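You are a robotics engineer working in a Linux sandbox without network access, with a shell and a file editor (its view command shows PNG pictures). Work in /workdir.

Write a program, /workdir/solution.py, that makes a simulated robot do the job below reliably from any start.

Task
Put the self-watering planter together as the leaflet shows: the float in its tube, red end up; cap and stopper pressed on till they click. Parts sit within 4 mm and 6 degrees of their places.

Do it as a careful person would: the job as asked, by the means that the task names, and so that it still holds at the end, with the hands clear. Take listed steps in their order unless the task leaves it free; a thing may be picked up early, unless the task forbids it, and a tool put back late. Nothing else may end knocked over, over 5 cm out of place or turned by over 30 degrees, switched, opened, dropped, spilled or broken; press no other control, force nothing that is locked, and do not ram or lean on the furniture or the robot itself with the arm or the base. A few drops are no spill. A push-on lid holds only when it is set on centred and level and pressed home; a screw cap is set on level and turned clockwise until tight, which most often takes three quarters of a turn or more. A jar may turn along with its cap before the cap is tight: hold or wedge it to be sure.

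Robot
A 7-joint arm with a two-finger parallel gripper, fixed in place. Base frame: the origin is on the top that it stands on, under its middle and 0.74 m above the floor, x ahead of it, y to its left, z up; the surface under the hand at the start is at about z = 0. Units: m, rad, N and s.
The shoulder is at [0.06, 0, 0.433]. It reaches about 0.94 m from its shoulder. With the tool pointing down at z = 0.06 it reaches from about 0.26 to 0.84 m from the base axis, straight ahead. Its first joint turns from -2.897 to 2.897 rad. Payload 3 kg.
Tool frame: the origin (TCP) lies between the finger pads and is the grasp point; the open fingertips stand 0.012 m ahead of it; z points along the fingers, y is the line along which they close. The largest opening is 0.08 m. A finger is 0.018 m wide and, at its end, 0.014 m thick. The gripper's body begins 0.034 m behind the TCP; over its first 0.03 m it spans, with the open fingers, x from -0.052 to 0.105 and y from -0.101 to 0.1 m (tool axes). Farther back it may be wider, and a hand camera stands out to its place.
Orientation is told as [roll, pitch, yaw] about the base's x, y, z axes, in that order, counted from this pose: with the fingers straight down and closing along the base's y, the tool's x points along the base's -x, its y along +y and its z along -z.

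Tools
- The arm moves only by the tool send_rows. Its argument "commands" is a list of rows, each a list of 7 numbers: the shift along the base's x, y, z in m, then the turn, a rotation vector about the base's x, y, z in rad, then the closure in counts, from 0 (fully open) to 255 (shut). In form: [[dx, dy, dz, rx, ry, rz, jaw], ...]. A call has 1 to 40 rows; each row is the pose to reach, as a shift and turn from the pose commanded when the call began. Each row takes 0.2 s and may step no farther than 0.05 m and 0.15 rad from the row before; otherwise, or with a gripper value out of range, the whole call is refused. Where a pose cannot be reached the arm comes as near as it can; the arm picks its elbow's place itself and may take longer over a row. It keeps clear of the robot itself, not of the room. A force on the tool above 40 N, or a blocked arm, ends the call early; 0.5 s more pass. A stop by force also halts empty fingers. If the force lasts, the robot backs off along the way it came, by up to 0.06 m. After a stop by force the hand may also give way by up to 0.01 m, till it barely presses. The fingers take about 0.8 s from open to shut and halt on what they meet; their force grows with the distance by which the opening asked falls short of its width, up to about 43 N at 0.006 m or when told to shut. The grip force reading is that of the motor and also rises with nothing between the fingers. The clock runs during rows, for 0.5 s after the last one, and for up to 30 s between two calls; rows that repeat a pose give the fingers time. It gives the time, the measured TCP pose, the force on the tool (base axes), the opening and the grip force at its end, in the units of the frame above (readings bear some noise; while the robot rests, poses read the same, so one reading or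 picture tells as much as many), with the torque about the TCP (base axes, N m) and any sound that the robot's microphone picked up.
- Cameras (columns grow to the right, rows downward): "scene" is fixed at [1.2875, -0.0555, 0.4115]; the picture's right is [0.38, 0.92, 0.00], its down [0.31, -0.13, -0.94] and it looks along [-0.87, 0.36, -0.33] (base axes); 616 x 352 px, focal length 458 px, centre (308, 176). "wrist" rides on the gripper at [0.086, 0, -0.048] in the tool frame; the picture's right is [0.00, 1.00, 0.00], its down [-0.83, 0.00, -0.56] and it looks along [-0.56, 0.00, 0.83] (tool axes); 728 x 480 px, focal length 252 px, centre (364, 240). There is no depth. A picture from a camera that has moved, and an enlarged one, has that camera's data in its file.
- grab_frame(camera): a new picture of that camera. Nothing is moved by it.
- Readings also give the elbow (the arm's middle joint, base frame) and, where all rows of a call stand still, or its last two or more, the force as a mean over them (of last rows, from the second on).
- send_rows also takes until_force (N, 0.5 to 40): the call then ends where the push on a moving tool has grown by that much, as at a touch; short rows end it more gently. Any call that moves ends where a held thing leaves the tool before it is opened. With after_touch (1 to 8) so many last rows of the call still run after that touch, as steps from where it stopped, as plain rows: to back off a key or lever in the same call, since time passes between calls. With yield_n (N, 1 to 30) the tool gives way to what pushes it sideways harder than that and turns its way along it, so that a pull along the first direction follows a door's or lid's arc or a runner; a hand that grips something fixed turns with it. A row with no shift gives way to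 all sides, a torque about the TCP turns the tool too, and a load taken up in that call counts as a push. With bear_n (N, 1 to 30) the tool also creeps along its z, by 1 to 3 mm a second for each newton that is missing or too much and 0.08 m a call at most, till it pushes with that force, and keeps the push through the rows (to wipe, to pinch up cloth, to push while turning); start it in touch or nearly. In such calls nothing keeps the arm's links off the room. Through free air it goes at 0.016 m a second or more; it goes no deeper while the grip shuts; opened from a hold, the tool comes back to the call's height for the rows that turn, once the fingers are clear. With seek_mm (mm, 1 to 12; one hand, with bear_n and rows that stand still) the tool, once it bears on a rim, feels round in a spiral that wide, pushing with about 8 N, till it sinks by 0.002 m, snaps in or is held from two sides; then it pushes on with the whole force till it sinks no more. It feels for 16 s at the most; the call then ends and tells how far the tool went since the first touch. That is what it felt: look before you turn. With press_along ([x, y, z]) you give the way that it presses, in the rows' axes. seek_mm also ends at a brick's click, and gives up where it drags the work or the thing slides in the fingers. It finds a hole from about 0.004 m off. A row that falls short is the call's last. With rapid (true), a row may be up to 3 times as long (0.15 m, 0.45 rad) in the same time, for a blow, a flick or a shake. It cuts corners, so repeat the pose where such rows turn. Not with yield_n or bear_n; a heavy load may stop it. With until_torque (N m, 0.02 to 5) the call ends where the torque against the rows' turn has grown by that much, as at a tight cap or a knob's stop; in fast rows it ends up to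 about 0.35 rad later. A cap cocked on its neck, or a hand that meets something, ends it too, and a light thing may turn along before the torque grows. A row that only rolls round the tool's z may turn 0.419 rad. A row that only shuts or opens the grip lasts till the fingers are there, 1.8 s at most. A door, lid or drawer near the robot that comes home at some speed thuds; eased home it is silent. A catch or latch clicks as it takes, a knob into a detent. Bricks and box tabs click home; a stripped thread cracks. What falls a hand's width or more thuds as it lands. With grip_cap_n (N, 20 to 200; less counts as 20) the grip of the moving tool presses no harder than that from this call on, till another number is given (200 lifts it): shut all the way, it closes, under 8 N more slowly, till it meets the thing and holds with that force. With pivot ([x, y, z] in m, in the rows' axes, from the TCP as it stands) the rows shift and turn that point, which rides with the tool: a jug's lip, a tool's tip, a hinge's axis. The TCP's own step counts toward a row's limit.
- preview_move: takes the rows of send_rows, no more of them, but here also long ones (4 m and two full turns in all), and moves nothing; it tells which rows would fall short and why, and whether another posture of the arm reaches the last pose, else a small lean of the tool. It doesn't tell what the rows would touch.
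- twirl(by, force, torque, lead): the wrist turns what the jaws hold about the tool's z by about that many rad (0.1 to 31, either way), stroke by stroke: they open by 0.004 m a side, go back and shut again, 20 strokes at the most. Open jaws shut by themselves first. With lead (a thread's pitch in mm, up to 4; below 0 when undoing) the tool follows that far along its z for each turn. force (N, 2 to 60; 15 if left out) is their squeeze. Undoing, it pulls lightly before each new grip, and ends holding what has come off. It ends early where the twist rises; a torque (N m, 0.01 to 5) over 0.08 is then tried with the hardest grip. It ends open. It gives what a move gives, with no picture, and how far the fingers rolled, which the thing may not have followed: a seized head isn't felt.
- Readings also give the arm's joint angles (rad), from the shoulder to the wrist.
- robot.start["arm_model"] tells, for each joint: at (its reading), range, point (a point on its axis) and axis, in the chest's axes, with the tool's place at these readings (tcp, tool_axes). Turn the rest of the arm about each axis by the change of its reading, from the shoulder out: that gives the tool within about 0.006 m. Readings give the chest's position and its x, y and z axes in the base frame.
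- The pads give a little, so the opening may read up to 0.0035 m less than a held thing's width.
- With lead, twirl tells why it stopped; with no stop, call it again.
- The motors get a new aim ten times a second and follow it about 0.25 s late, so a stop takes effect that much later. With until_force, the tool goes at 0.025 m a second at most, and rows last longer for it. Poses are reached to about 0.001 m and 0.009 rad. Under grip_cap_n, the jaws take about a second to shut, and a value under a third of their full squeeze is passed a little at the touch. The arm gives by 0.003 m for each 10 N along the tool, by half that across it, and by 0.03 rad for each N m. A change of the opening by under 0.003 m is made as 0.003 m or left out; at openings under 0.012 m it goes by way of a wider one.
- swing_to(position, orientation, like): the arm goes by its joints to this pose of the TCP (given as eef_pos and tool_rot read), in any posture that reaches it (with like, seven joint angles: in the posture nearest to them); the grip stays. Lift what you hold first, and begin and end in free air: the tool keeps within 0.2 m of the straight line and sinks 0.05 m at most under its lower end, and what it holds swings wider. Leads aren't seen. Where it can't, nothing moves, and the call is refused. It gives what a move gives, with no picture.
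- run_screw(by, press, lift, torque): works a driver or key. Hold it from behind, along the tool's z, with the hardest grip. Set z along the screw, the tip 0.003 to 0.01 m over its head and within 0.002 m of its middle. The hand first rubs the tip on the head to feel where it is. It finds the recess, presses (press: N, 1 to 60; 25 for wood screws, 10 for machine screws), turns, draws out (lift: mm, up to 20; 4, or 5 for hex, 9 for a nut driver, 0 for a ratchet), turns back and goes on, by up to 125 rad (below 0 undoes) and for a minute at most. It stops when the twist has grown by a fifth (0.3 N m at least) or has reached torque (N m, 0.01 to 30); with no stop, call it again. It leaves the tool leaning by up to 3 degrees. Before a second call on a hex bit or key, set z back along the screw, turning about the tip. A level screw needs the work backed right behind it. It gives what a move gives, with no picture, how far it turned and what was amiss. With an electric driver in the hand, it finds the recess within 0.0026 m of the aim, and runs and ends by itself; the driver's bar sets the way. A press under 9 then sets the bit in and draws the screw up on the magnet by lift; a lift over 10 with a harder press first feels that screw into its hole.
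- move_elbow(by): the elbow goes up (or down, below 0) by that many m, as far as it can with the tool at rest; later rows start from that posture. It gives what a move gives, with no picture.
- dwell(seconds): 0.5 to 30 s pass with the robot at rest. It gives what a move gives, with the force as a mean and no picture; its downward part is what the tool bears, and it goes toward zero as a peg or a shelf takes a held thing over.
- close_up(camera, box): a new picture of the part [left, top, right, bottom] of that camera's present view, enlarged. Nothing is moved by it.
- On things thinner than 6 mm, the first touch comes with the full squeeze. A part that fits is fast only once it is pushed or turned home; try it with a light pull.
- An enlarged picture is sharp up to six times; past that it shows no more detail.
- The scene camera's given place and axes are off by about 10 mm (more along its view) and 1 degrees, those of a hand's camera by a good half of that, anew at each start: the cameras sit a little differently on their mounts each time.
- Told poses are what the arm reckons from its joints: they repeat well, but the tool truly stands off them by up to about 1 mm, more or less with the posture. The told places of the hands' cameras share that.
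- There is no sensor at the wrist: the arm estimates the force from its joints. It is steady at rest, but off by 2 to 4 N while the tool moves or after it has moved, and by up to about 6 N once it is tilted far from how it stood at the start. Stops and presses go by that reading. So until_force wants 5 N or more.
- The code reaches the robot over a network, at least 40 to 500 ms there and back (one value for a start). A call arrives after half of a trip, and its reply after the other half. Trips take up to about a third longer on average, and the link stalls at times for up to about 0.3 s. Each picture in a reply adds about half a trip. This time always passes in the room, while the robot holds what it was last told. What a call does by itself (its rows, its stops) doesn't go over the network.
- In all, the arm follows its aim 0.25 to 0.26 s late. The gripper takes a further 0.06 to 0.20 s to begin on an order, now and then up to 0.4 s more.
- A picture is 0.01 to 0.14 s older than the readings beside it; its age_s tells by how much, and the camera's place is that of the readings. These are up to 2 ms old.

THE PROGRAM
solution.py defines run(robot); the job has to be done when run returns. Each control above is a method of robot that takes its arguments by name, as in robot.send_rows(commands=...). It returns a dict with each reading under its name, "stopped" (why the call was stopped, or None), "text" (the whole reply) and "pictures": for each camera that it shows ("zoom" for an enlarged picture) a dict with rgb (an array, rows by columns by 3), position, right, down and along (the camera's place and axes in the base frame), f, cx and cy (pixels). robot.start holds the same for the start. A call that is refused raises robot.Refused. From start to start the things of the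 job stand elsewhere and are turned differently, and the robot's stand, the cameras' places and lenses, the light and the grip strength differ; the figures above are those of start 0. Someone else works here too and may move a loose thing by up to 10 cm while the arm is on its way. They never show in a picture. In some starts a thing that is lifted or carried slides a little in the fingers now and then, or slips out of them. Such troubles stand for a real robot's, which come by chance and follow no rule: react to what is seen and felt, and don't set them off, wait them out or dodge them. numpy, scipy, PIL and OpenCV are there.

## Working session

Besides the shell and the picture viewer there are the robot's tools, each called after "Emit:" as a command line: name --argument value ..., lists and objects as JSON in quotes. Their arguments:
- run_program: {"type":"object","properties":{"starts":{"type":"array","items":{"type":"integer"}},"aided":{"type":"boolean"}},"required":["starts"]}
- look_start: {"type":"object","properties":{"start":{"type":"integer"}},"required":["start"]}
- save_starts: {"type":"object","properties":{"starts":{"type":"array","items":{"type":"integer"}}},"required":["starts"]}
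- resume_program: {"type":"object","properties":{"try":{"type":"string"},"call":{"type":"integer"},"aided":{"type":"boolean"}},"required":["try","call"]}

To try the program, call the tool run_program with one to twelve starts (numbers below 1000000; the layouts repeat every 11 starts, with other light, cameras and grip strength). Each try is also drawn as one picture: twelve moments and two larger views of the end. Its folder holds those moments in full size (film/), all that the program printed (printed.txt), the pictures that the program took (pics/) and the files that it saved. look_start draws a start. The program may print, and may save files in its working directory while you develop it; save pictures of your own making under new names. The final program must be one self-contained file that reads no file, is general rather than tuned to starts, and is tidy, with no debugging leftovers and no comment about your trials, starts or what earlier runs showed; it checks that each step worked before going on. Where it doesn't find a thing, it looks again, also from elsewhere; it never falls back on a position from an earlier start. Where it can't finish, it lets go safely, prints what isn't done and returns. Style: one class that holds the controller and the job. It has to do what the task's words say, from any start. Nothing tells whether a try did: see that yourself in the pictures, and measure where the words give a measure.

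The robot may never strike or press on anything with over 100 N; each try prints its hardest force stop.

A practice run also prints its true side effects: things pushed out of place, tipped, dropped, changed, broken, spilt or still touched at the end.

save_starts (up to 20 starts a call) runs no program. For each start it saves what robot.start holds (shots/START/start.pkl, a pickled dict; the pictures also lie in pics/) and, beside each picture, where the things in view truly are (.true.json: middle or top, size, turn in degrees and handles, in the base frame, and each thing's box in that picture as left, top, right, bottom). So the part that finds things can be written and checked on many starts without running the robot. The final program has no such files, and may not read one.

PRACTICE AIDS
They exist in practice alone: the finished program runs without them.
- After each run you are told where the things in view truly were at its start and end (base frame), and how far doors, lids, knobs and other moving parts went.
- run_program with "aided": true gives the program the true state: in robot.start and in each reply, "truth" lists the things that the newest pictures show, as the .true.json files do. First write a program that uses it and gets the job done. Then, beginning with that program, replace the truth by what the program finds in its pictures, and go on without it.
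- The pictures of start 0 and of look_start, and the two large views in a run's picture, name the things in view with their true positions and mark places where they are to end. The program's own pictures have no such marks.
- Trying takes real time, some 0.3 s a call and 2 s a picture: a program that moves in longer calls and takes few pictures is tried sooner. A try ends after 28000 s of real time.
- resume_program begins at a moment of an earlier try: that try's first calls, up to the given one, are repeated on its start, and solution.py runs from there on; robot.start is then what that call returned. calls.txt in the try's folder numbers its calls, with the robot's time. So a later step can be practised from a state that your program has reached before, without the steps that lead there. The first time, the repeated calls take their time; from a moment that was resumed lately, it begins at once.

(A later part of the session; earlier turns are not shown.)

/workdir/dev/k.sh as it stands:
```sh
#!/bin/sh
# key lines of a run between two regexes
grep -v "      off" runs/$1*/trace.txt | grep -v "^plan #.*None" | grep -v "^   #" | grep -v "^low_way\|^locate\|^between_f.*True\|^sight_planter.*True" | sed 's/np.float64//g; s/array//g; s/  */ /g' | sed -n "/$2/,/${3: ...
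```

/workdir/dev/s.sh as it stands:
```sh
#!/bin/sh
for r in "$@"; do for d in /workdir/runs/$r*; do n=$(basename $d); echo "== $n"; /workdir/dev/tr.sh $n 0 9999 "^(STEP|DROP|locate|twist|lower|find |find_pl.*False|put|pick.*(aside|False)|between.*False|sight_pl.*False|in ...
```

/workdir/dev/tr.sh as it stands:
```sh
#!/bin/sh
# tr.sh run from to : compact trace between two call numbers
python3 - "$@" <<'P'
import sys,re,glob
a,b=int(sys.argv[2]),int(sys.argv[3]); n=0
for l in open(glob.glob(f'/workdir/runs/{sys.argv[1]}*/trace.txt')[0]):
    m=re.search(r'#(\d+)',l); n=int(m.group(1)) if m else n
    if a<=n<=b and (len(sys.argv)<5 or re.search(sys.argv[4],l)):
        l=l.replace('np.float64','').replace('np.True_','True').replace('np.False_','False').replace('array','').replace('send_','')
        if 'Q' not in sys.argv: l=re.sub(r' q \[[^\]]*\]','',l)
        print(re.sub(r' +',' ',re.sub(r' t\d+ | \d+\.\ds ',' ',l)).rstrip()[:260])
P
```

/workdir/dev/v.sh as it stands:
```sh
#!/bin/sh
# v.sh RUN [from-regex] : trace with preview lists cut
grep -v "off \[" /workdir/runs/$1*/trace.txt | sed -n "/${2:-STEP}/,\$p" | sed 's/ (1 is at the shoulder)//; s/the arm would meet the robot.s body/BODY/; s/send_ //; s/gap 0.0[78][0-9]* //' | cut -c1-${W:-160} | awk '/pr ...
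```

Emit:
run_program --starts '[242,243,244,245,246,247,248,249,250,251,252]' --aided true

```text
start 242: the program ran to its end; ended at 483 s after 211 calls; force stops 0; side effects: none; picture: runs/070_start242/film.png
truly, at the start (base frame, m): planter trough middle [0.444, 0.282, 0.035], turned 2.0 degrees; planter deck middle [0.131, 0.299, 0.012], turned 24.0 degrees; gauge tube middle [0.645, 0.235, 0.061], turned 0.0 degrees; gauge float middle [0.705, 0.235, 0.053], turned 0.0 degrees; net basket middle [0.635, 0.315, 0.032], turned 0.0 degrees; seedling plug middle [0.775, 0.315, 0.056], turned 0.0 degrees; net basket middle [0.707, 0.315, 0.032], turned 0.0 degrees; seedling plug middle [0.838, 0.315, 0.056], turned 0.0 degrees; filler stopper middle [0.835, 0.235, 0.021], turned 0.0 degrees; gauge cap middle [0.77, 0.235, 0.016], turned 0.0 degrees
truly, at the end (base frame, m): planter trough middle [0.444, 0.282, 0.035], turned 2.0 degrees; planter deck middle [0.444, 0.281, 0.07], turned 2.0 degrees; gauge tube middle [0.553, 0.283, 0.062], turned 1.0 degrees; gauge float middle [0.553, 0.283, 0.058], turned 2.0 degrees; net basket middle [0.501, 0.283, 0.051], turned -29.0 degrees; seedling plug middle [0.502, 0.282, 0.079], turned 1.0 degrees; net basket middle [0.389, 0.28, 0.051], turned -21.0 degrees; seedling plug middle [0.389, 0.278, 0.079], turned 3.0 degrees; filler stopper middle [0.444, 0.281, 0.084], turned 24.0 degrees; gauge cap middle [0.553, 0.283, 0.111], turned 1.0 degrees; yellow t-shirt middle [0.526, 0.508, 0.032], its own corners (two of the hem, then the upper outer ends) [[0.531, 0.429, 0.001], [0.522, 0.501, 0.001], [0.624, 0.557, 0.001], [0.449, 0.453, 0.001]], the middle of its top edge [0.548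, 0.592, 0.005], 20% lying open; seedling board middle [0.735, 0.28, 0.018], turned 0.0 degrees

start 243: the program ran to its end; ended at 491 s after 199 calls; force stops 0; side effects: none; picture: runs/070_start243/film.png
truly, at the start (base frame, m): planter trough middle [0.312, 0.268, 0.035], turned 1.0 degrees; planter deck middle [0.007, 0.296, 0.012], turned 24.0 degrees; gauge tube middle [0.545, 0.235, 0.061], turned 0.0 degrees; gauge float middle [0.605, 0.235, 0.053], turned 0.0 degrees; net basket middle [0.535, 0.315, 0.032], turned 0.0 degrees; seedling plug middle [0.675, 0.315, 0.056], turned 0.0 degrees; net basket middle [0.607, 0.315, 0.032], turned 0.0 degrees; seedling plug middle [0.738, 0.315, 0.056], turned 0.0 degrees; filler stopper middle [0.735, 0.235, 0.021], turned 0.0 degrees; gauge cap middle [0.67, 0.235, 0.016], turned 0.0 degrees; seedling board middle [0.635, 0.28, 0.018], turned 0.0 degrees
truly, at the end (base frame, m): planter trough middle [0.312, 0.268, 0.035], turned 1.0 degrees; planter deck middle [0.313, 0.268, 0.07], turned 1.0 degrees; gauge tube middle [0.422, 0.271, 0.062], turned 1.0 degrees; gauge float middle [0.423, 0.27, 0.058], turned 1.0 degrees; net basket middle [0.369, 0.269, 0.051], turned -89.0 degrees; seedling plug middle [0.369, 0.268, 0.079], turned 2.0 degrees; net basket middle [0.257, 0.267, 0.051], turned 23.0 degrees; seedling plug middle [0.259, 0.267, 0.079], turned 4.0 degrees; filler stopper middle [0.313, 0.268, 0.084], turned 1.0 degrees; gauge cap middle [0.422, 0.271, 0.111], turned 1.0 degrees; yellow t-shirt middle [0.426, 0.508, 0.032], its own corners (two of the hem, then the upper outer ends) [[0.43, 0.429, 0.001], [0.422, 0.501, 0.001], [0.524, 0.557, 0.001],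 [0.349, 0.453, 0.001]], the middle of its top edge [0.448, 0.592, 0.005], 20% lying open; seedling board middle [0.635, 0.28, 0.018], turned 0.0 degrees

start 244: the program ran to its end; ended at 809 s after 314 calls; force stops 0; side effects: none; picture: runs/070_start244/film.png
truly, at the start (base frame, m): planter trough middle [0.423, 0.297, 0.035], turned -3.0 degrees; planter deck middle [0.12, 0.291, 0.012], turned -18.0 degrees; gauge tube middle [0.645, 0.235, 0.061], turned 0.0 degrees; gauge float middle [0.705, 0.235, 0.053], turned 0.0 degrees; net basket middle [0.635, 0.315, 0.032], turned 0.0 degrees; seedling plug middle [0.775, 0.315, 0.056], turned 0.0 degrees; net basket middle [0.707, 0.315, 0.032], turned 0.0 degrees; seedling plug middle [0.838, 0.315, 0.056], turned 0.0 degrees; filler stopper middle [0.835, 0.235, 0.021], turned 0.0 degrees; gauge cap middle [0.77, 0.235, 0.016], turned 0.0 degrees
truly, at the end (base frame, m): planter trough middle [0.423, 0.297, 0.035], turned -3.0 degrees; planter deck middle [0.423, 0.296, 0.07], turned -3.0 degrees; gauge tube middle [0.531, 0.29, 0.062], turned -4.0 degrees; gauge float middle [0.531, 0.289, 0.058], turned -4.0 degrees; net basket middle [0.48, 0.293, 0.051], turned -33.0 degrees; seedling plug middle [0.481, 0.293, 0.079], turned -5.0 degrees; net basket middle [0.367, 0.299, 0.051], turned -10.0 degrees; seedling plug middle [0.368, 0.299, 0.079], turned -3.0 degrees; filler stopper middle [0.423, 0.296, 0.084], turned 20.0 degrees; gauge cap middle [0.531, 0.29, 0.111], turned -119.0 degrees; yellow t-shirt middle [0.526, 0.508, 0.032], its own corners (two of the hem, then the upper outer ends) [[0.531, 0.429, 0.001], [0.522, 0.501, 0.001], [0.624, 0.557, 0.001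], [0.449, 0.453, 0.001]], the middle of its top edge [0.548, 0.592, 0.005], 20% lying open; seedling board middle [0.735, 0.28, 0.018], turned 0.0 degrees; planter leaflet middle [0.165, 0.531, 0.133], turned 6.0 degrees

start 245: the program ran to its end; ended at 475 s after 205 calls; force stops 0; side effects: none; picture: runs/070_start245/film.png
truly, at the start (base frame, m): planter trough middle [0.427, 0.294, 0.035], turned 4.0 degrees; planter deck middle [0.112, 0.265, 0.012], turned -18.0 degrees; gauge tube middle [0.645, 0.235, 0.061], turned 0.0 degrees; gauge float middle [0.705, 0.235, 0.053], turned 0.0 degrees; net basket middle [0.635, 0.315, 0.032], turned 0.0 degrees; seedling plug middle [0.775, 0.315, 0.056], turned 0.0 degrees; net basket middle [0.707, 0.315, 0.032], turned 0.0 degrees; seedling plug middle [0.838, 0.315, 0.056], turned 0.0 degrees; filler stopper middle [0.835, 0.235, 0.021], turned 0.0 degrees; gauge cap middle [0.77, 0.235, 0.016], turned 0.0 degrees
truly, at the end (base frame, m): planter trough middle [0.427, 0.294, 0.035], turned 4.0 degrees; planter deck middle [0.426, 0.295, 0.07], turned 4.0 degrees; gauge tube middle [0.535, 0.303, 0.062], turned -3.0 degrees; gauge float middle [0.535, 0.304, 0.058], turned -4.0 degrees; net basket middle [0.482, 0.299, 0.051], turned -79.0 degrees; seedling plug middle [0.483, 0.3, 0.079], turned 3.0 degrees; net basket middle [0.37, 0.292, 0.051], turned -17.0 degrees; seedling plug middle [0.37, 0.29, 0.079], turned 4.0 degrees; filler stopper middle [0.426, 0.295, 0.084], turned -10.0 degrees; gauge cap middle [0.535, 0.303, 0.111], turned 4.0 degrees; yellow t-shirt middle [0.526, 0.508, 0.032], its own corners (two of the hem, then the upper outer ends) [[0.53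, 0.429, 0.001], [0.522, 0.501, 0.001], [0.624, 0.557, 0.001], [0.449, 0.453, 0.001]], the middle of its top edge [0.548, 0.592, 0.005], 20% lying open; seedling board middle [0.735, 0.28, 0.018], turned 0.0 degrees; planter leaflet middle [0.195, 0.527, 0.133], turned -2.0 degrees

start 246: the program ran to its end; ended at 689 s after 291 calls; force stops 0; side effects: none; picture: runs/070_start246/film.png
truly, at the start (base frame, m): planter trough middle [0.403, 0.262, 0.035], turned 11.0 degrees; planter deck middle [0.079, 0.27, 0.012], turned 14.0 degrees; gauge tube middle [0.645, 0.235, 0.061], turned 0.0 degrees; gauge float middle [0.705, 0.235, 0.053], turned 0.0 degrees; net basket middle [0.635, 0.315, 0.032], turned 0.0 degrees; seedling plug middle [0.775, 0.315, 0.056], turned 0.0 degrees; net basket middle [0.707, 0.315, 0.032], turned 0.0 degrees; seedling plug middle [0.838, 0.315, 0.056], turned 0.0 degrees; filler stopper middle [0.835, 0.235, 0.021], turned 0.0 degrees; gauge cap middle [0.77, 0.235, 0.016], turned 0.0 degrees; yellow t-shirt middle [0.526, 0.508, 0.032], its own corners (two of the hem, then the upper outer ends) [[0.531, 0.429, 0.001], [0.522, 0.501, 0.001], [0.624, 0.557, 0.001], [0.449, 0.453, 0.001]], the middle of its top edge [0.548, 0.592, 0.005], 20% lying open; seedling board middle [0.735, 0.28, 0.018], turned 0.0 degrees
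truly, at the end (base frame, m): planter trough middle [0.403, 0.262, 0.035], turned 11.0 degrees; planter deck middle [0.403, 0.262, 0.07], turned 11.0 degrees; gauge tube middle [0.509, 0.283, 0.062], turned -6.0 degrees; gauge float middle [0.508, 0.282, 0.058], turned -2.0 degrees; net basket middle [0.457, 0.274, 0.051], turned 18.0 degrees; seedling plug middle [0.457, 0.273, 0.079], turned 11.0 degrees; net basket middle [0.348, 0.252, 0.051], turned 26.0 degrees; seedling plug middle [0.349, 0.251, 0.079], turned 11.0 degrees; filler stopper middle [0.403, 0.262, 0.084], turned 0.0 degrees; gauge cap middle [0.509, 0.283, 0.111], turned 3.0 degrees; yellow t-shirt middle [0.526, 0.508, 0.032], its own corners (two of the hem, then the upper outer ends) [[0.531, 0.429, 0.001], [0.522, 0.501, 0.001], [0.624, 0.557, 0.001], [0.449, 0.453, 0.001]], the middle of its top edge [0.548, 0.592, 0.005], 20% lying open; seedling board middle [0.735, 0.28, 0.018], turned 0.0 degrees
truly, parts that move: brown carton front bottom flap turns from 90 (shut) to 0 (open) degrees: 0 at the start, 0 to 0 on the way, 0 at the end

start 247: the program ran to its end; ended at 545 s after 253 calls; force stops 0; side effects: none; picture: runs/070_start247/film.png
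truly, at the start (base frame, m): planter trough middle [0.408, 0.297, 0.035], turned 3.0 degrees; planter deck middle [0.098, 0.261, 0.012], turned 16.0 degrees; gauge tube middle [0.645, 0.235, 0.061], turned 0.0 degrees; gauge float middle [0.705, 0.235, 0.053], turned 0.0 degrees; net basket middle [0.635, 0.315, 0.032], turned 0.0 degrees; seedling plug middle [0.775, 0.315, 0.056], turned 0.0 degrees; net basket middle [0.707, 0.315, 0.032], turned 0.0 degrees; seedling plug middle [0.838, 0.315, 0.056], turned 0.0 degrees; filler stopper middle [0.835, 0.235, 0.021], turned 0.0 degrees; gauge cap middle [0.77, 0.235, 0.016], turned 0.0 degrees; seedling board middle [0.735, 0.28, 0.018], turned 0.0 degrees
truly, at the end (base frame, m): planter trough middle [0.408, 0.297, 0.035], turned 3.0 degrees; planter deck middle [0.407, 0.296, 0.07], turned 3.0 degrees; gauge tube middle [0.515, 0.302, 0.062], turned 3.0 degrees; gauge float middle [0.516, 0.301, 0.058], turned 4.0 degrees; net basket middle [0.463, 0.299, 0.051], turned 10.0 degrees; seedling plug middle [0.462, 0.299, 0.079], turned 5.0 degrees; net basket middle [0.351, 0.293, 0.051], turned 18.0 degrees; seedling plug middle [0.351, 0.293, 0.079], turned 4.0 degrees; filler stopper middle [0.407, 0.296, 0.084], turned 26.0 degrees; gauge cap middle [0.515, 0.302, 0.111], turned 3.0 degrees; yellow t-shirt middle [0.526, 0.508, 0.032], its own corners (two of the hem, then the upper outer ends) [[0.531, 0.429, 0.001], [0.522, 0.501, 0.001], [0.624, 0.557, 0.001], [0.449, 0.453, 0.001]], the middle of its top edge [0.548, 0.592, 0.005], 20% lying open; seedling board middle [0.735, 0.28, 0.018], turned 0.0 degrees; planter leaflet middle [0.139, 0.53, 0.133], turned 9.0 degrees

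start 248: the program ran to its end; ended at 1933 s after 650 calls; force stops 0; side effects: none; picture: runs/070_start248/film.png
truly, at the start (base frame, m): planter trough middle [0.305, 0.3, 0.035], turned -11.0 degrees; planter deck middle [0.012, 0.276, 0.012], turned 16.0 degrees; gauge tube middle [0.544, 0.229, 0.061], turned 0.0 degrees; gauge float middle [0.604, 0.229, 0.053], turned 0.0 degrees; net basket middle [0.534, 0.309, 0.032], turned 0.0 degrees; seedling plug middle [0.674, 0.31, 0.056], turned 0.0 degrees; net basket middle [0.606, 0.309, 0.032], turned 0.0 degrees; seedling plug middle [0.737, 0.31, 0.056], turned 0.0 degrees; filler stopper middle [0.734, 0.23, 0.021], turned 0.0 degrees; gauge cap middle [0.669, 0.23, 0.016], turned 0.0 degrees
truly, at the end (base frame, m): planter trough middle [0.306, 0.338, 0.035], turned -12.0 degrees; planter deck middle [0.306, 0.339, 0.07], turned -12.0 degrees; gauge tube middle [0.413, 0.316, 0.062], turned 5.0 degrees; gauge float middle [0.413, 0.316, 0.058], turned -5.0 degrees; net basket middle [0.361, 0.326, 0.051], turned -4.0 degrees; seedling plug middle [0.362, 0.326, 0.079], turned -12.0 degrees; net basket middle [0.253, 0.35, 0.051], turned 11.0 degrees; seedling plug middle [0.254, 0.351, 0.079], turned 168.0 degrees; filler stopper middle [0.306, 0.339, 0.084], turned -8.0 degrees; gauge cap middle [0.413, 0.316, 0.111], turned -3.0 degrees; planter leaflet middle [0.041, 0.533, 0.133], turned 3.0 degrees; yellow t-shirt middle [0.426, 0.508, 0.032], its own corners (two of the hem, then the upper outer ends) [[0.431, 0.429, 0.001], [0.422, 0.501, 0.001], [0.524, 0.557, 0.001], [0.349, 0.453, 0.001]], the middle of its top edge [0.448, 0.592, 0.005], 20% lying open

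start 249: the program ran to its end; ended at 568 s after 216 calls; force stops 0; side effects: none; picture: runs/070_start249/film.png
truly, at the start (base frame, m): planter trough middle [0.305, 0.265, 0.035], turned -13.0 degrees; planter deck middle [0.007, 0.274, 0.012], turned 7.0 degrees; gauge tube middle [0.545, 0.235, 0.061], turned 0.0 degrees; gauge float middle [0.605, 0.235, 0.053], turned 0.0 degrees; net basket middle [0.535, 0.315, 0.032], turned 0.0 degrees; seedling plug middle [0.675, 0.315, 0.056], turned 0.0 degrees; net basket middle [0.607, 0.315, 0.032], turned 0.0 degrees; seedling plug middle [0.738, 0.315, 0.056], turned 0.0 degrees; filler stopper middle [0.735, 0.235, 0.021], turned 0.0 degrees; gauge cap middle [0.67, 0.235, 0.016], turned 0.0 degrees; planter leaflet middle [-0.015, 0.529, 0.133], turned -7.0 degrees; yellow t-shirt middle [0.426, 0.508, 0.032], its own corners (two of the hem, then the upper outer ends) [[0.431, 0.429, 0.001], [0.422, 0.501, 0.001], [0.524, 0.557, 0.001], [0.349, 0.453, 0.001]], the middle of its top edge [0.448, 0.592, 0.005], 20% lying open
truly, at the end (base frame, m): planter trough middle [0.305, 0.265, 0.035], turned -13.0 degrees; planter deck middle [0.306, 0.266, 0.07], turned -13.0 degrees; gauge tube middle [0.411, 0.243, 0.062], turned 2.0 degrees; gauge float middle [0.412, 0.243, 0.058], turned 2.0 degrees; net basket middle [0.361, 0.253, 0.051], turned 77.0 degrees; seedling plug middle [0.361, 0.252, 0.079], turned -12.0 degrees; net basket middle [0.25, 0.278, 0.051], turned 10.0 degrees; seedling plug middle [0.25, 0.277, 0.079], turned -11.0 degrees; filler stopper middle [0.306, 0.266, 0.084], turned 2.0 degrees; gauge cap middle [0.411, 0.243, 0.111], turned 2.0 degrees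; yellow t-shirt middle [0.426, 0.508, 0.032], its own corners (two of the hem, then the upper outer ends) [[0.431, 0.429, 0.001], [0.422, 0.501, 0.001], [0.524, 0.557, 0.001], [0.349, 0.453, 0.001]], the middle of its top edge [0.448, 0.592, 0.005], 20% lying open; planter leaflet middle [-0.015, 0.529, 0.133], turned -7.0 degrees

start 250: the program ran to its end; ended at 619 s after 227 calls; force stops 0; side effects: none; picture: runs/070_start250/film.png
truly, at the start (base frame, m): planter trough middle [0.016, 0.448, 0.035], turned 28.0 degrees; planter deck middle [-0.226, 0.197, 0.012], turned 66.0 degrees; gauge tube middle [0.219, 0.552, 0.061], turned 45.0 degrees; gauge float middle [0.262, 0.594, 0.053], turned 45.0 degrees; net basket middle [0.156, 0.601, 0.032], turned 45.0 degrees; seedling plug middle [0.255, 0.7, 0.056], turned 45.0 degrees; net basket middle [0.206, 0.652, 0.032], turned 45.0 degrees; seedling plug middle [0.299, 0.745, 0.056], turned 45.0 degrees; filler stopper middle [0.354, 0.686, 0.021], turned 45.0 degrees; gauge cap middle [0.308, 0.64, 0.016], turned 45.0 degrees; seedling board middle [0.251, 0.647, 0.018], turned 45.0 degrees
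truly, at the end (base frame, m): planter trough middle [0.016, 0.448, 0.035], turned 28.0 degrees; planter deck middle [0.017, 0.449, 0.07], turned 28.0 degrees; gauge tube middle [0.112, 0.5, 0.062], turned 44.0 degrees; gauge float middle [0.112, 0.501, 0.058], turned 42.0 degrees; net basket middle [0.067, 0.475, 0.051], turned 118.0 degrees; seedling plug middle [0.067, 0.475, 0.079], turned 28.0 degrees; net basket middle [-0.033, 0.423, 0.051], turned 43.0 degrees; seedling plug middle [-0.031, 0.423, 0.079], turned 28.0 degrees; filler stopper middle [0.017, 0.449, 0.084], turned 36.0 degrees; gauge cap middle [0.112, 0.5, 0.111], turned 42.0 degrees; yellow t-shirt middle [-0.058, 0.66, 0.032], its own corners (two of the hem, then the upper outer ends) [[0.001, 0.608, 0.001], [-0.056, 0.652, 0.001], [-0.024, 0.765, 0.001], [-0.074, 0.567, 0.001]], the middle of its top edge [-0.102, 0.735, 0.005], 20% lying open; seedling board middle [0.251, 0.647, 0.018], turned 45.0 degrees

start 251: the program ran to its end; ended at 494 s after 216 calls; force stops 0; side effects: none; picture: runs/070_start251/film.png
truly, at the start (base frame, m): planter trough middle [0.408, 0.262, 0.035], turned 8.0 degrees; planter deck middle [0.068, 0.274, 0.012], turned -8.0 degrees; gauge tube middle [0.645, 0.235, 0.061], turned 0.0 degrees; gauge float middle [0.705, 0.235, 0.053], turned 0.0 degrees; net basket middle [0.635, 0.315, 0.032], turned 0.0 degrees; seedling plug middle [0.775, 0.315, 0.056], turned 0.0 degrees; net basket middle [0.707, 0.315, 0.032], turned 0.0 degrees; seedling plug middle [0.838, 0.315, 0.056], turned 0.0 degrees; filler stopper middle [0.835, 0.235, 0.021], turned 0.0 degrees; gauge cap middle [0.77, 0.235, 0.016], turned 0.0 degrees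; seedling board middle [0.735, 0.28, 0.018], turned 0.0 degrees
truly, at the end (base frame, m): planter trough middle [0.408, 0.262, 0.035], turned 8.0 degrees; planter deck middle [0.408, 0.263, 0.07], turned 8.0 degrees; gauge tube middle [0.515, 0.279, 0.062], turned 1.0 degrees; gauge float middle [0.515, 0.279, 0.058], turned 0.0 degrees; net basket middle [0.463, 0.272, 0.051], turned 8.0 degrees; seedling plug middle [0.464, 0.272, 0.079], turned 8.0 degrees; net basket middle [0.353, 0.255, 0.051], turned 31.0 degrees; seedling plug middle [0.354, 0.253, 0.079], turned 9.0 degrees; filler stopper middle [0.408, 0.263, 0.084], turned -6.0 degrees; gauge cap middle [0.515, 0.279, 0.111], turned 27.0 degrees; yellow t-shirt middle [0.526, 0.508, 0.032], its own corners (two of the hem, then the upper outer ends) [[0.531, 0.429, 0.001], [0.522, 0.501, 0.001], [0.624, 0.557, 0.001], [0.449, 0.453, 0.001]], the middle of its top edge [0.548, 0.592, 0.005], 20% lying open; seedling board middle [0.735, 0.28, 0.018], turned 0.0 degrees
truly, parts that move: brown carton back bottom flap turns from 90 (shut) to 0 (open) degrees: 0 at the start, 0 to 0 on the way, 0 at the end; brown carton left bottom flap turns from 90 (shut) to 0 (open) degrees: 0 at the start, 0 to 0 on the way, 0 at the end; brown carton front bottom flap turns from 90 (shut) to 0 (open) degrees: 0 at the start, 0 to 0 on the way, 0 at the end

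start 252: the program ran to its end; ended at 1001 s after 1722 calls; force stops 0; side effects: none; picture: runs/070_start252/film.png
truly, at the start (base frame, m): planter trough middle [0.428, 0.263, 0.035], turned -5.0 degrees; planter deck middle [0.08, 0.261, 0.012], turned 7.0 degrees; gauge tube middle [0.645, 0.235, 0.061], turned 0.0 degrees; gauge float middle [0.705, 0.235, 0.053], turned 0.0 degrees; net basket middle [0.635, 0.315, 0.032], turned 0.0 degrees; seedling plug middle [0.775, 0.315, 0.056], turned 0.0 degrees; net basket middle [0.707, 0.315, 0.032], turned 0.0 degrees; seedling plug middle [0.838, 0.315, 0.056], turned 0.0 degrees; filler stopper middle [0.835, 0.235, 0.021], turned 0.0 degrees; gauge cap middle [0.77, 0.235, 0.016], turned 0.0 degrees
truly, at the end (base frame, m): planter trough middle [0.428, 0.263, 0.035], turned -5.0 degrees; planter deck middle [-0.006, 0.285, 0.012], turned 6.0 degrees; gauge tube middle [0.645, 0.235, 0.061], turned 0.0 degrees; gauge float middle [0.705, 0.235, 0.053], turned 0.0 degrees; net basket middle [0.635, 0.315, 0.032], turned 0.0 degrees; seedling plug middle [0.775, 0.315, 0.056], turned 0.0 degrees; net basket middle [0.707, 0.315, 0.032], turned 0.0 degrees; seedling plug middle [0.838, 0.315, 0.056], turned 0.0 degrees; filler stopper middle [0.835, 0.235, 0.021], turned 0.0 degrees; gauge cap middle [0.77, 0.235, 0.016], turned 0.0 degrees; planter leaflet middle [0.171, 0.529, 0.133], turned -2.0 degrees; yellow t-shirt middle [0.526, 0.508, 0.032], its own corners (two of the hem, then the upper outer ends) [[0.531, 0.429, 0.001], [0.522, 0.501, 0.001], [0.624, 0.557, 0.001], [0.449, 0.453, 0.001]], the middle of its top edge [0.548, 0.592, 0.005], 20% lying open; seedling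 board middle [0.735, 0.28, 0.018], turned 0.0 degrees
Not done: the deck is not in its place, nor is what follows it in the leaflet.
```

```bash
cd /workdir && dev/s.sh 070_start244 070_start246 070_start247 070_start248; W=190 N=50 dev/k.sh 070_start252 'STEP'; grep -c preview runs/070_start252/trace.txt
```

```text
== 070_start244
 #31deck: [ 0. -0.2 0.6] #48stopper: [ 0.1 -0.5 -1.5] #68tube: [-0. -0. -0.2] #85float: [-0. -0.4 31.2] #102cap: #113 LEFT L 0.87 [0.797 0.179 0.007] 180 find #127  cap err[0. 1.5 0. ] tilt180.0/180 noplan pick #127 False cap noplan pick #130 False cap L 0.94 [0.797 0.179 0.009] 177 find #145  cap err[-0.1 1.1 1.8] tilt176.9/180 L 0.96 [0.677 0.156 0.009] 177 find #164  cap err[-0.1 0.8 1.8] tilt176.9/180 noplan between_fingers #171 False cap err[ 0.2 -0.3 1.8] tilt176.9/180 L 0.99 [0.677 0.156 0.009] 178 find #183  cap err[0.2 1.2 2. ] tilt177.6/180 noplan pick #191  cap aside [0.1 0. 8.6] L 0.98 [0.524 0.098 0.015] 91 find #208  cap err[0.4 0.5 0.1] tilt90.5/90 noplan [0.4 0.2 1.9] #233basket: [ 1.2 0.2 -1.1] #250basket: [-0.3 0.2 -1.1] #268seedling: [0.6 0.3 0.1] inspect #285  seedling err[-0.4 1.8 0.5] dyaw0.3 #285seedling: [ 0.9 0.5 -0.3] inspect #303  seedling err[-0.4 2.4 0.5] dyaw-0.4 inspect #309  seedling err[-0.2 1.1 0.5] dyaw0.1 inspect #312  seedling err[-0.3 0.9 0.4] dyaw-0.2 
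== 070_start246
 #31deck: [ 0.1 -0. 0.6] #48stopper: [ 0.2 -0.2 -0.6] #68tube: [-0.5 0.4 -0.3] #88float: [ 0.2 0. 30.9] #105cap: sight_planter #117 False deck err[1.6 0.5 0.2] dyaw-0.4 sight_planter #123 False deck err[1.6 0.5 0.2] dyaw-0.4 [0.9 0.6 0.4] #129basket: [ 0.2 0.1 -0.2] #146basket: [ 0.4 0. -0.9] #163seedling: L 0.7 [0.445 0.271 0.091] 93 find #188  seedling err[ 1.7 1. -0. ] dyaw0.4 tilt92.5/92 pick #198  seedling aside [ 0.2 -0.4 -2.7] L 0.71 [0.532 0.076 0.047] 0 find #218  seedling err[1.2 0.8 0.2] dyaw-0.8 [ 0.2 -0.6 4.4] inspect #235  seedling err[2.1 2.6 0.3] dyaw-0.2 inspect #244  seedling err[1.3 1.8 0.2] dyaw15.6 inspect #253  seedling err[1.4 1.4 0.3] dyaw-0.3 inspect #262  seedling err[1.4 1.1 0.1] dyaw-0.7 #262seedling: [-0.5 0.1 -1.1] inspect #280  seedling err[0.5 2.8 0.4] dyaw0.4 inspect #286  seedling err[1. 1.5 0.3] dyaw-0.3 inspect #289  seedling err[0.5 1.7 0.5] dyaw0.1 
== 070_start247
 #34deck: sight_planter #47 False trough err[-0.1 0.7 0. ] dyaw0.6 False[ 0.4 -1.2 12.8] [0.5 0.2 1.7] #87stopper: [-0.2 -0.1 0.9] #109tube: [ 0.9 -0.1 0.3] #126float: [-0.2 -0.4 30.4] #143cap: [0.1 0.9 1.2] #172basket: [ 0.2 0.1 -0.5] #189basket: [ 0.1 0.4 -1. ] #206seedling: [0.1 0.3 0.6] inspect #223  seedling err[0.2 0.6 0.5] dyaw-0.4 #223seedling: [-0.5 0.4 -0.4] inspect #242  seedling err[-1. 2.1 0.4] dyaw0.1 inspect #248  seedling err[0.2 0.7 0.6] dyaw-0.1 inspect #251  seedling err[-0. 0.5 0.4] dyaw-0.0 
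== 070_start248
 #30deck: L 0.74 [0.034 0.203 0.013] 0 find #53  deck err[-0.7 0.5 1.1] dyaw0.1 noplan plan_tow #53 None noplan plan_tow #66 None L 0.65 [0.034 0.202 0.013] 0 find #81  deck err[-0.8 0.4 1.3] dyaw0.2 noplan plan_tow #81 None L 0.94 [-0.049 0.285 0.013] 0 find #104  deck err[-0.6 0.5 1.4] dyaw-0.0 [-0.2 -0.2 1. ] #121stopper: [-0.8 0.5 -1.5] #143tube: [ 0.3 0.2 -0.2] #160float: [-0.1 0.7 30.8] #177cap: [0.1 0.5 1.5] #194basket: [-0.2 0.4 0.3] #211basket: [ 0.1 0.4 -0.2] #228seedling: [ 0. -0.3 0.5] inspect #245  seedling err[-0.4 1. 0.7] dyaw-0.4 #245seedling: #257 LEFT L 0.68 [0.645 0.106 0.021] 84 find #274  seedling err[-0.1 -0.5 0.7] dyaw-0.8 tilt83.6/84 pick #283  seedling aside [ 0.5 0.6 -0.4] L 0.73 [0.529 0.087 0.047] 0 find #300  seedling err[-0.3 0.4 0.3] dyaw1.5 #319 LEFT L 0.64 [0.586 0.03 0.021] 84 find #333  seedling err[0.1 0.1 0.8] dyaw36.6 tilt84.1/84 between_fingers #340 False seedling err[-0.3 -0.2 0.8] dyaw37.7 tilt84.1/84 L 0.55 [0.586 0.03 0.021] 85 find #352  seedling err[ 0.2 -0.2 0.9] dyaw14.0 tilt85.0/84 pick #368  seedling aside #370 [0.527 0.088 0.093] [-0.62 -0.8 0. ] gap 0.0345 G33 F [4.4 1.0 1.8] row 26: the arm was blocked forearm on something outside [-0. -0.2 4.6] L 0.86 [0.528 0.083 0.048] 0 find #398  seedling err[0. 0.3 1.4] dyaw-0.2 tilt0.4/0 #412 LEFT L 0.66 [0.598 0.079 0.023] 80 find #429  seedling err[0.8 0.4 2.7] dyaw47.2 tilt80.3/84 L 0.61 [0.597 0.08 0.023] 80 find #443  seedling err[0.1 0.6 2.7] dyaw47.6 tilt80.3/84 sight_planter #456 False deck err[-0.2 -0.3 0.6] dyaw-0.0 find_planter #462 False trough err[-1.4 -0.4 0. ] dyaw0.3 #464 LEFT L 0.42 [0.243 0.22 0.02 ] 83 L 0.37 [0.243 0.219 0.022] 81 L 0.0 [0.597 0.08 0.023] 80 find #542  seedling err[-0. 0.9 -0.4] dyaw-3.6 tilt82.6/84 noplan pick #542 False seedling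 noplan pick #545 False seedling noplan L 0.68 [0.243 0.219 0.02 ] 83 find #577  seedling err[0. 0.3 0.5] dyaw0.8 tilt82.8/84 noplan pick #586  seedling aside [ 0.1 -0.3 -0.8] L 0.79 [0.53 0.086 0.049] 1 find #604  seedling err[-0. 0.4 1.9] dyaw-0.3 tilt0.5/0 sight_planter #628 False deck err[ 2.3 -0.5 0.6] dyaw0.5 find_planter #634 False trough err[0.1 0. 0. ] dyaw0.8 sight_planter #637 False deck err[ 2.3 -0.5 0.6] dyaw0.5 [-0.5 0.3 -1.1] inspect #642  seedling err[-1. -0.3 0.7] dyaw0.2 inspect #645  seedling err[-1.5 0.7 0.7] dyaw0.5 inspect #648  seedling err[-1.1 0.4 0.7] dyaw0.3 
STEP #31 deck
plan #32 0.6s ('deck', (([ 0.079, 0.262, 0.022, 1.292, 0.68 , -0. ]), (0.048), ([0., 0., 1.]), (3.2)))
refresh #35 0.5s (True, 'deck@[0.021 0.278 0.012] err[-0. -0.2 -0. ] dyaw-0.6 tilt0.0/0')
plan #36 0.8s ('deck', (([ 0.021, 0.278, 0.022, 4.17 , -0.42 , 0. ]), (0.048), ([0., 0., 1.]), (3.04)))
refresh #40 0.1s (False, 'deck@[0.021 0.278 0.012] err[27. -7.2 -0. ] dyaw0.4 tilt0.0/0')
find #51 3.8s (True, 'deck@[-0.007 0.287 0.013] err[-1. 1.7 0.7] dyaw0.4 tilt0.0/0')
plan #221 34.9s ('deck', (([-0.007, 0.287, 0.023, 0.766, 0.68 , 0. ]), (0.048), ([0., 0., 1.]), (6.2)))
plan #309 26.4s ('deck', (([-0.007, 0.287, 0.023, 0.766, 0.68 , 0. ]), (0.048), ([0., 0., 1.]), (6.09)))
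plan #401 30.8s ('deck', (([-0.007, 0.287, 0.023, 0.766, 0.68 , 0. ]), (0.048), ([0., 0., 1.]), (6.08)))
plan #427 7.8s ('deck', (([-0.007, 0.287, 0.023, 1.289, 0.68 , 0. ]), (0.048), ([0., 0., 1.]), (3.04)))
plan #468 9.7s ('deck', (([-0.007, 0.287, 0.023, 1.289, 0.68 , 0. ]), (0.048), ([0., 0., 1.]), (3.02)))
refresh #471 0.2s (True, 'deck@[-0.006 0.286 0.013] err[-0.1 0.9 0.7] dyaw0.3 tilt0.0/0')
pick #475 152.7s (False, 'deck', '')
find #485 5.3s (True, 'deck@[-0.007 0.287 0.012] err[-1.1 1.5 0.5] dyaw0.4 tilt0.0/0')
plan_tow #679 14.6s None
plan_tow #679 13.1s None
plan_tow #679 10.8s None
pick #1090 284.1s (False, 'deck', '')
plan_shove #1090 0.4s None
pick #1090 0.4s (False, 'deck', '')
plan_tow #1294 14.4s None
plan_tow #1294 11.3s None
plan_tow #1294 8.8s None
pick #1720 256.7s (False, 'deck', '')
plan_shove #1720 0.4s None
pick #1720 0.4s (False, 'deck', '')
1638
```

View /workdir/runs/070_start252/film.png

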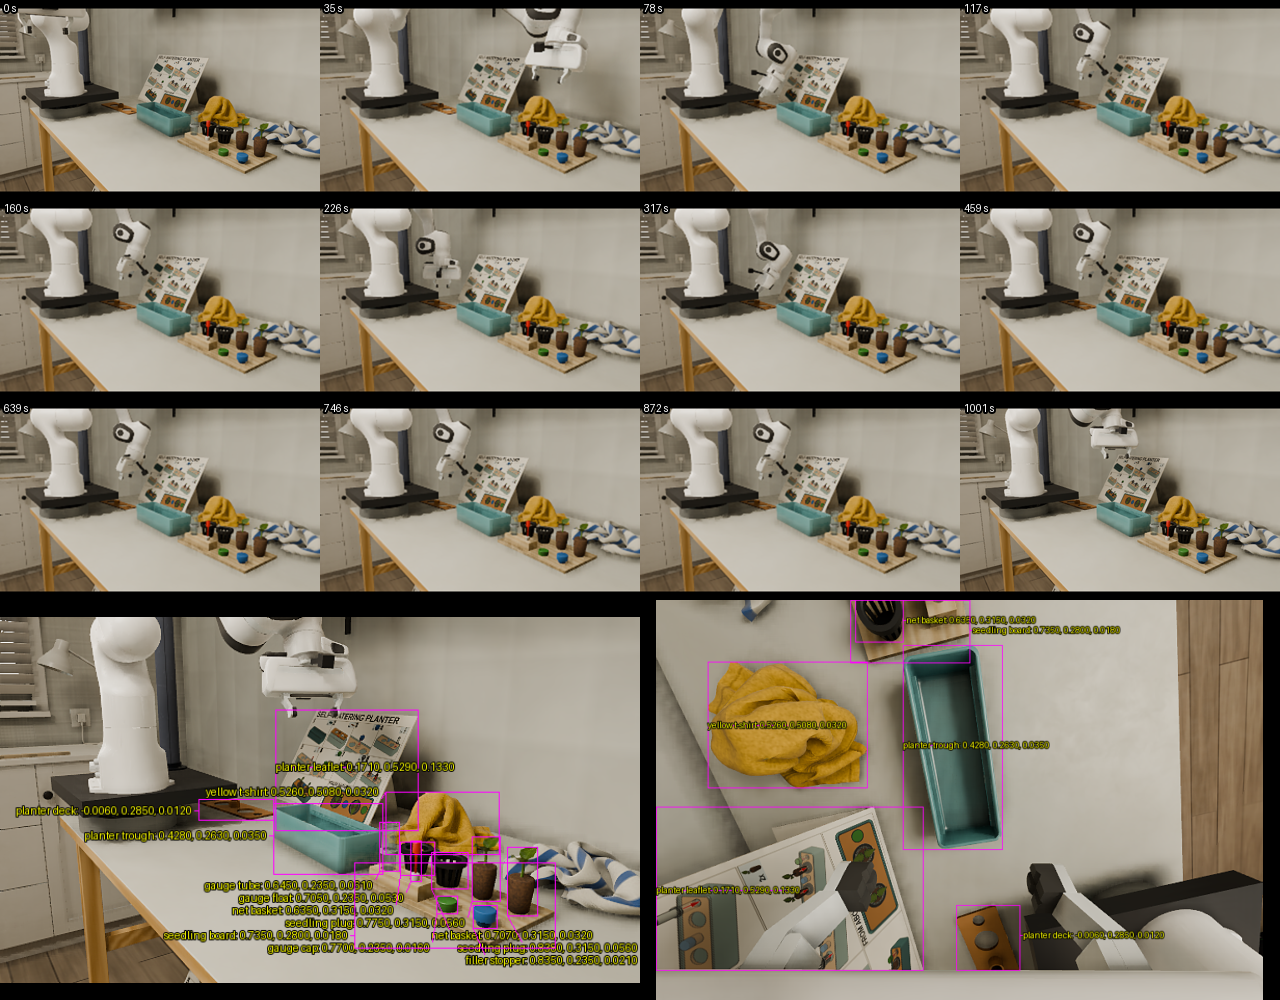

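```bash
cd /workdir && W=200 N=2 dev/v.sh 070_start252 'refresh #35' | head -70; grep preview runs/070_start252/trace.txt | sed 's/.*rows: //; s/[0-9.-]\+/N/g' | sort | uniq -c | sort -rn | head -8
```

```text
refresh #35 0.5s (True, 'deck@[0.021 0.278 0.012] err[-0.  -0.2 -0. ] dyaw-0.6 tilt0.0/0')
plan #36 0.8s ('deck', (array([ 0.021,  0.278,  0.022,  4.17 , -0.42 ,  0.   ]), np.float64(0.048), array([0., 0., 1.]), np.float64(3.04)))
   #37 t79 [0.08  0.262 0.078] [1.29 0.68 0.  ] gap 0.048 G0 F [0.5, 0.2, 0.9] q [ 1.   0.5  0.3  2.6 -0.2  0.7  0.2]    
   #38 t85 [0.04  0.274 0.108] [-2.99 -0.08  0.  ] gap 0.048 G0 F [-0.5, -0.4, 0.7] q [ 1.3  0.4 -0.   2.8 -1.6 -0.1 -0.4]    
   #39 t88 [0.021 0.278 0.077] [-2.12 -0.42 -0.  ] gap 0.048 G0 F [1.1, 0.6, 0.2] q [ 0.5  0.7  0.8  2.7 -0.9  0.5 -2. ]    
refresh #40 0.1s (False, 'deck@[0.021 0.278 0.012] err[27.  -7.2 -0. ] dyaw0.4 tilt0.0/0')
   #41 t90 [0.021 0.278 0.077] [-2.12 -0.42 -0.  ] G0 F [0.8, 0.7, 0.3] q [ 0.5  0.7  0.8  2.7 -0.9  0.5 -2. ]    
   #43 t97 [-0.009  0.33   0.222] [2.17 0.36 0.  ] G0 F [0.9, 1.3, 1.6] q [-0.6  0.   2.4  2.7 -0.2  0.8 -0.2]    
   #44 t98 [-0.009  0.332  0.223] [2.09 0.4  0.  ] G0 F [0.0, 0.5, 1.7] q [-0.6 -0.   2.4  2.6 -0.1  0.9 -0.2]    
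   #47 t102 [-0.006  0.319  0.164] [ 1.57  0.2  -0.  ] G0 F [-0.2, 1.2, 1.3] q [-0.6 -0.1  2.4  2.8  0.3  0.4 -0. ]    
   #50 t109 [0.044 0.317 0.16 ] [-2.61 -0.4  -0.  ] G0 F [0.6, 1.0, 0.9] q [-0.7 -0.2  2.3  2.8  0.9  0.7 -2.9]    
locate 3 4 0.92 [-0.007  0.287  0.013] 0
find #51 3.8s (True, 'deck@[-0.007  0.287  0.013] err[-1.   1.7  0.7] dyaw0.4 tilt0.0/0')
   #52 preview 18 rows: row 3, 4, 5, 6, 7, 8, 9 (row 3: BODY; short by 0.03 m and 0.0 rad; another posture of the arm reach
   #53 preview 15 rows: row 3, 4, 5, 6, 7, 8, 9 (row 3: BODY; short by 0.03 m and 0.0 rad; another posture of the arm reach
plan #221 34.9s ('deck', (array([-0.007,  0.287,  0.023,  0.766,  0.68 ,  0.   ]), np.float64(0.048), array([0., 0., 1.]), np.float64(6.2)))
   #222 t173 [0.044 0.317 0.16 ] [-2.61 -0.4  -0.  ] gap 0.048 G0 F [0.4, 1.1, 1.1] q [-0.7 -0.2  2.3  2.8  0.9  0.7 -2.9]    
   #223 t177 [0.025 0.305 0.108] [ 2.55  0.01 -0.  ] gap 0.048 G0 F [-0.1, 1.2, 1.8] q [-0.9 -0.4  2.9  2.8  1.4  0.1 -2. ]    
   #224 preview 19 rows: row 4, 5, 6, 7, 8, 9, 10 (row 4: BODY; short by 0.021 m and 0.0 rad; another posture of the arm rea
   #225 preview 15 rows: row 3, 4, 5, 6, 7, 8, 9 (row 3: BODY; short by 0.019 m and 0.0 rad; another posture of the arm reac
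plan #309 26.4s ('deck', (array([-0.007,  0.287,  0.023,  0.766,  0.68 ,  0.   ]), np.float64(0.048), array([0., 0., 1.]), np.float64(6.09)))
   #310 t220 [0.025 0.305 0.108] [ 2.55  0.01 -0.  ] gap 0.048 G0 F [-0.4, 1.2, 1.9] q [-0.9 -0.4  2.9  2.8  1.4  0.1 -2. ]    
   #311 t221 [0.023 0.304 0.108] [2.47 0.05 0.  ] gap 0.048 G0 F [0.2, 0.7, 0.5] q [-0.8 -0.4  2.8  2.8  1.2  0.1 -1.7]    
   #312 preview 19 rows: row 4, 5, 6, 7, 8, 9, 10 (row 4: BODY; short by 0.019 m and 0.0 rad; another posture of the arm rea
   #313 preview 15 rows: row 3, 4, 5, 6, 7, 8, 9 (row 3: BODY; short by 0.021 m and 0.0 rad; another posture of the arm reac
plan #401 30.8s ('deck', (array([-0.007,  0.287,  0.023,  0.766,  0.68 ,  0.   ]), np.float64(0.048), array([0., 0., 1.]), np.float64(6.08)))
   #402 t269 [0.023 0.304 0.108] [2.47 0.04 0.  ] gap 0.048 G0 F [-0.1, 0.9, 0.6] q [-0.8 -0.4  2.8  2.8  1.2  0.1 -1.7]    
   #403 t270 [0.024 0.304 0.108] [ 2.47  0.04 -0.  ] gap 0.048 G0 F [-0.4, 1.0, 2.3] q [-0.8 -0.4  2.8  2.8  1.2  0.1 -1.7]   row 3: the arm was blocked (arm near the robot's body) 
   #404 t271 [0.023 0.304 0.108] [2.47 0.05 0.  ] gap 0.048 G0 F [-1.1, 1.2, 1.3] q [-0.8 -0.4  2.8  2.8  1.2  0.1 -1.7]    
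   #405 preview 19 rows: row 4, 5, 6, 7, 8, 9, 10 (row 4: BODY; short by 0.021 m and 0.0 rad; another posture of the arm rea
   #406 preview 15 rows: row 3, 4, 5, 6, 7, 8, 9 (row 3: BODY; short by 0.021 m and 0.0 rad; another posture of the arm reac
plan #427 7.8s ('deck', (array([-0.007,  0.287,  0.023,  1.289,  0.68 ,  0.   ]), np.float64(0.048), array([0., 0., 1.]), np.float64(3.04)))
   #428 t288 [0.023 0.304 0.108] [2.47 0.04 0.  ] gap 0.048 G0 F [-0.9, 1.1, 1.3] q [-0.8 -0.4  2.8  2.8  1.2  0.1 -1.7]    
   #429 t290 [0.05  0.359 0.138] [ 2.3   0.09 -0.  ] gap 0.048 G0 F [-0.8, 1.1, 1.0] q [-0.6 -0.4  2.4  2.7  0.8  0.3 -1.2]    
   #430 preview 20 rows: row 5, 6, 7, 8, 9, 10, 11 (row 5: BODY; short by 0.019 m and 0.0 rad; another posture of the arm re
   #431 preview 15 rows: row 3, 4, 5, 6, 7, 8 (row 3: BODY; short by 0.018 m and 0.0 rad; another posture of the arm reaches
plan #468 9.7s ('deck', (array([-0.007,  0.287,  0.023,  1.289,  0.68 ,  0.   ]), np.float64(0.048), array([0., 0., 1.]), np.float64(3.02)))
   #469 t312 [0.049 0.359 0.138] [ 2.31  0.09 -0.  ] gap 0.048 G0 F [-1.1, 1.0, 0.9] q [-0.6 -0.4  2.4  2.7  0.8  0.3 -1.2]    
   #470 t317 [-0.007  0.287  0.078] [1.29 0.68 0.  ] gap 0.048 G0 F [0.0, 0.3, 0.3] q [-1.  -0.6  2.8  2.5  0.6  0.9 -0.1]    
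refresh #471 0.2s (True, 'deck@[-0.006  0.286  0.013] err[-0.1  0.9  0.7] dyaw0.3 tilt0.0/0')
   #472 t319 [-0.006  0.286  0.078] [1.29 0.68 0.  ] gap 0.048 G0 F [0.0, 1.0, 1.2] q [-1.  -0.6  2.8  2.5  0.6  0.9 -0.1]    
   #473 t323 [-0.006  0.286  0.03 ] [1.29 0.68 0.  ] gap 0.048 G0 F [-1.1, 1.3, 2.4] q [-1.1 -0.7  2.9  2.4  0.7  0.8 -0.2] 7   
   #474 t323 [-0.006  0.286  0.03 ] [1.29 0.68 0.  ] gap 0.048 G0 F [-1.1, 1.2, 2.4] q [-1.1 -0.7  2.9  2.4  0.7  0.8 -0.2]    
   #475 t324 [-0.006  0.285  0.034] [1.29 0.68 0.  ] gap 0.048 G0 F [0.0, 0.4, 1.8] q [-1.1 -0.7  2.9  2.4  0.7  0.8 -0.2]   row 2: the arm was blocked (arm near the robot's body) 
pick #475 152.7s (False, 'deck', '')
   #476 t326 [-0.006  0.285  0.034] [1.29 0.68 0.  ] G0 F [0.1, 0.3, 1.8] q [-1.1 -0.7  2.9  2.4  0.7  0.8 -0.2]    
   #478 t329 [0.011 0.345 0.223] [ 1.31  0.4  -0.  ] G0 F [0.7, 0.0, 1.6] q [-0.6 -0.   2.3  2.6  0.2  0.9  0.2]    
   #481 t332 [-0.006  0.319  0.164] [ 1.57  0.2  -0.  ] G0 F [-0.3, 0.5, 1.2] q [-0.6 -0.1  2.4  2.8  0.3  0.4 -0.1]    
   #484 t340 [0.044 0.317 0.16 ] [-2.62 -0.4   0.01] G0 F [-1.2, 0.7, 1.1] q [-0.7 -0.2  2.3  2.8  0.9  0.7 -2.9]    
locate 3 3 0.94 [-0.007  0.287  0.012] 0
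find #485 5.3s (True, 'deck@[-0.007  0.287  0.012] err[-1.1  1.5  0.5] dyaw0.4 tilt0.0/0')
   #486 preview 18 rows: row 3, 4, 5, 6, 7, 8, 9 (row 3: BODY; short by 0.03 m and 0.0 rad; another posture of the arm reach
   #487 preview 15 rows: row 3, 4, 5, 6, 7, 8, 9 (row 3: BODY; short by 0.03 m and 0.0 rad; another posture of the arm reach
plan #679 55.6s ('deck', None)
plan_tow #679 14.6s None
plan_tow #679 13.1s None
plan_tow #679 10.8s None
   #680 preview 20 rows: row 3, 4, 5, 6, 7, 8, 9, 10, 11, 12 (row 3: BODY; short by 0.052 m and 0.0 rad; another posture of 
   #681 preview 21 rows: row 3, 4, 5, 6, 7, 8, 9, 10, 11, 12 (row 3: BODY; short by 0.052 m and 0.0 rad; another posture of 
plan #883 92.9s ('deck', None)
   #884 preview 20 rows: row 3, 4, 5, 6, 7, 8, 9, 19, 20 (row 3: BODY; short by 0.028 m and 0.0 rad; another posture of the 
   #885 preview 15 rows: row 3, 4, 5, 6, 7, 8, 9 (row 3: BODY; short by 0.028 m and 0.0 rad; another posture of the arm reac
plan #1090 84.9s ('deck', None)
pick #1090 284.1s (False, 'deck', '')
plan_shove #1090 0.4s None
pick #1090 0.4s (False, 'deck', '')
   #1091 preview 18 rows: row 3, 4, 5, 6, 7, 8, 9 (row 3: BODY; short by 0.03 m and 0.0 rad; another posture of the arm reach
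   #1092 preview 15 rows: row 3, 4, 5, 6, 7, 8, 9 (row 3: BODY; short by 0.03 m and 0.0 rad; another posture of the arm reach
plan #1294 49.5s ('deck', None)
plan_tow #1294 14.4s None
    153 row N, N, N, N, N, N, N (row N: the arm would meet the robot's body; short by N m and N rad; another posture of the arm re
     74 row N, N, N, N, N, N, N (row N: the arm would meet the robot's body; short by N m and N rad; another posture of the arm reac
     60 row N, N, N, N, N, N, N (row N: the arm would meet the robot's body; short by N m and N rad; another posture of the arm rea
     56 row N, N, N, N (row N: the arm would meet the robot's body; short by N m and N rad; another posture of the arm reaches the l
     53 row N, N, N, N, N, N, N, N, N (row N: the arm would meet the robot's body; short by N m and N rad; another posture of the
     53 row N, N, N, N, N, N, N, N (row N: the arm would meet the robot's body; short by N m and N rad; another posture of the arm
     52 row N, N, N, N, N, N (row N: the arm would meet the robot's body; short by N m and N rad; another posture of the arm reache
     48 row N, N, N, N, N, N, N, N (row N: the arm would meet the robot's body; short by N m and N rad; another posture of the ar
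```

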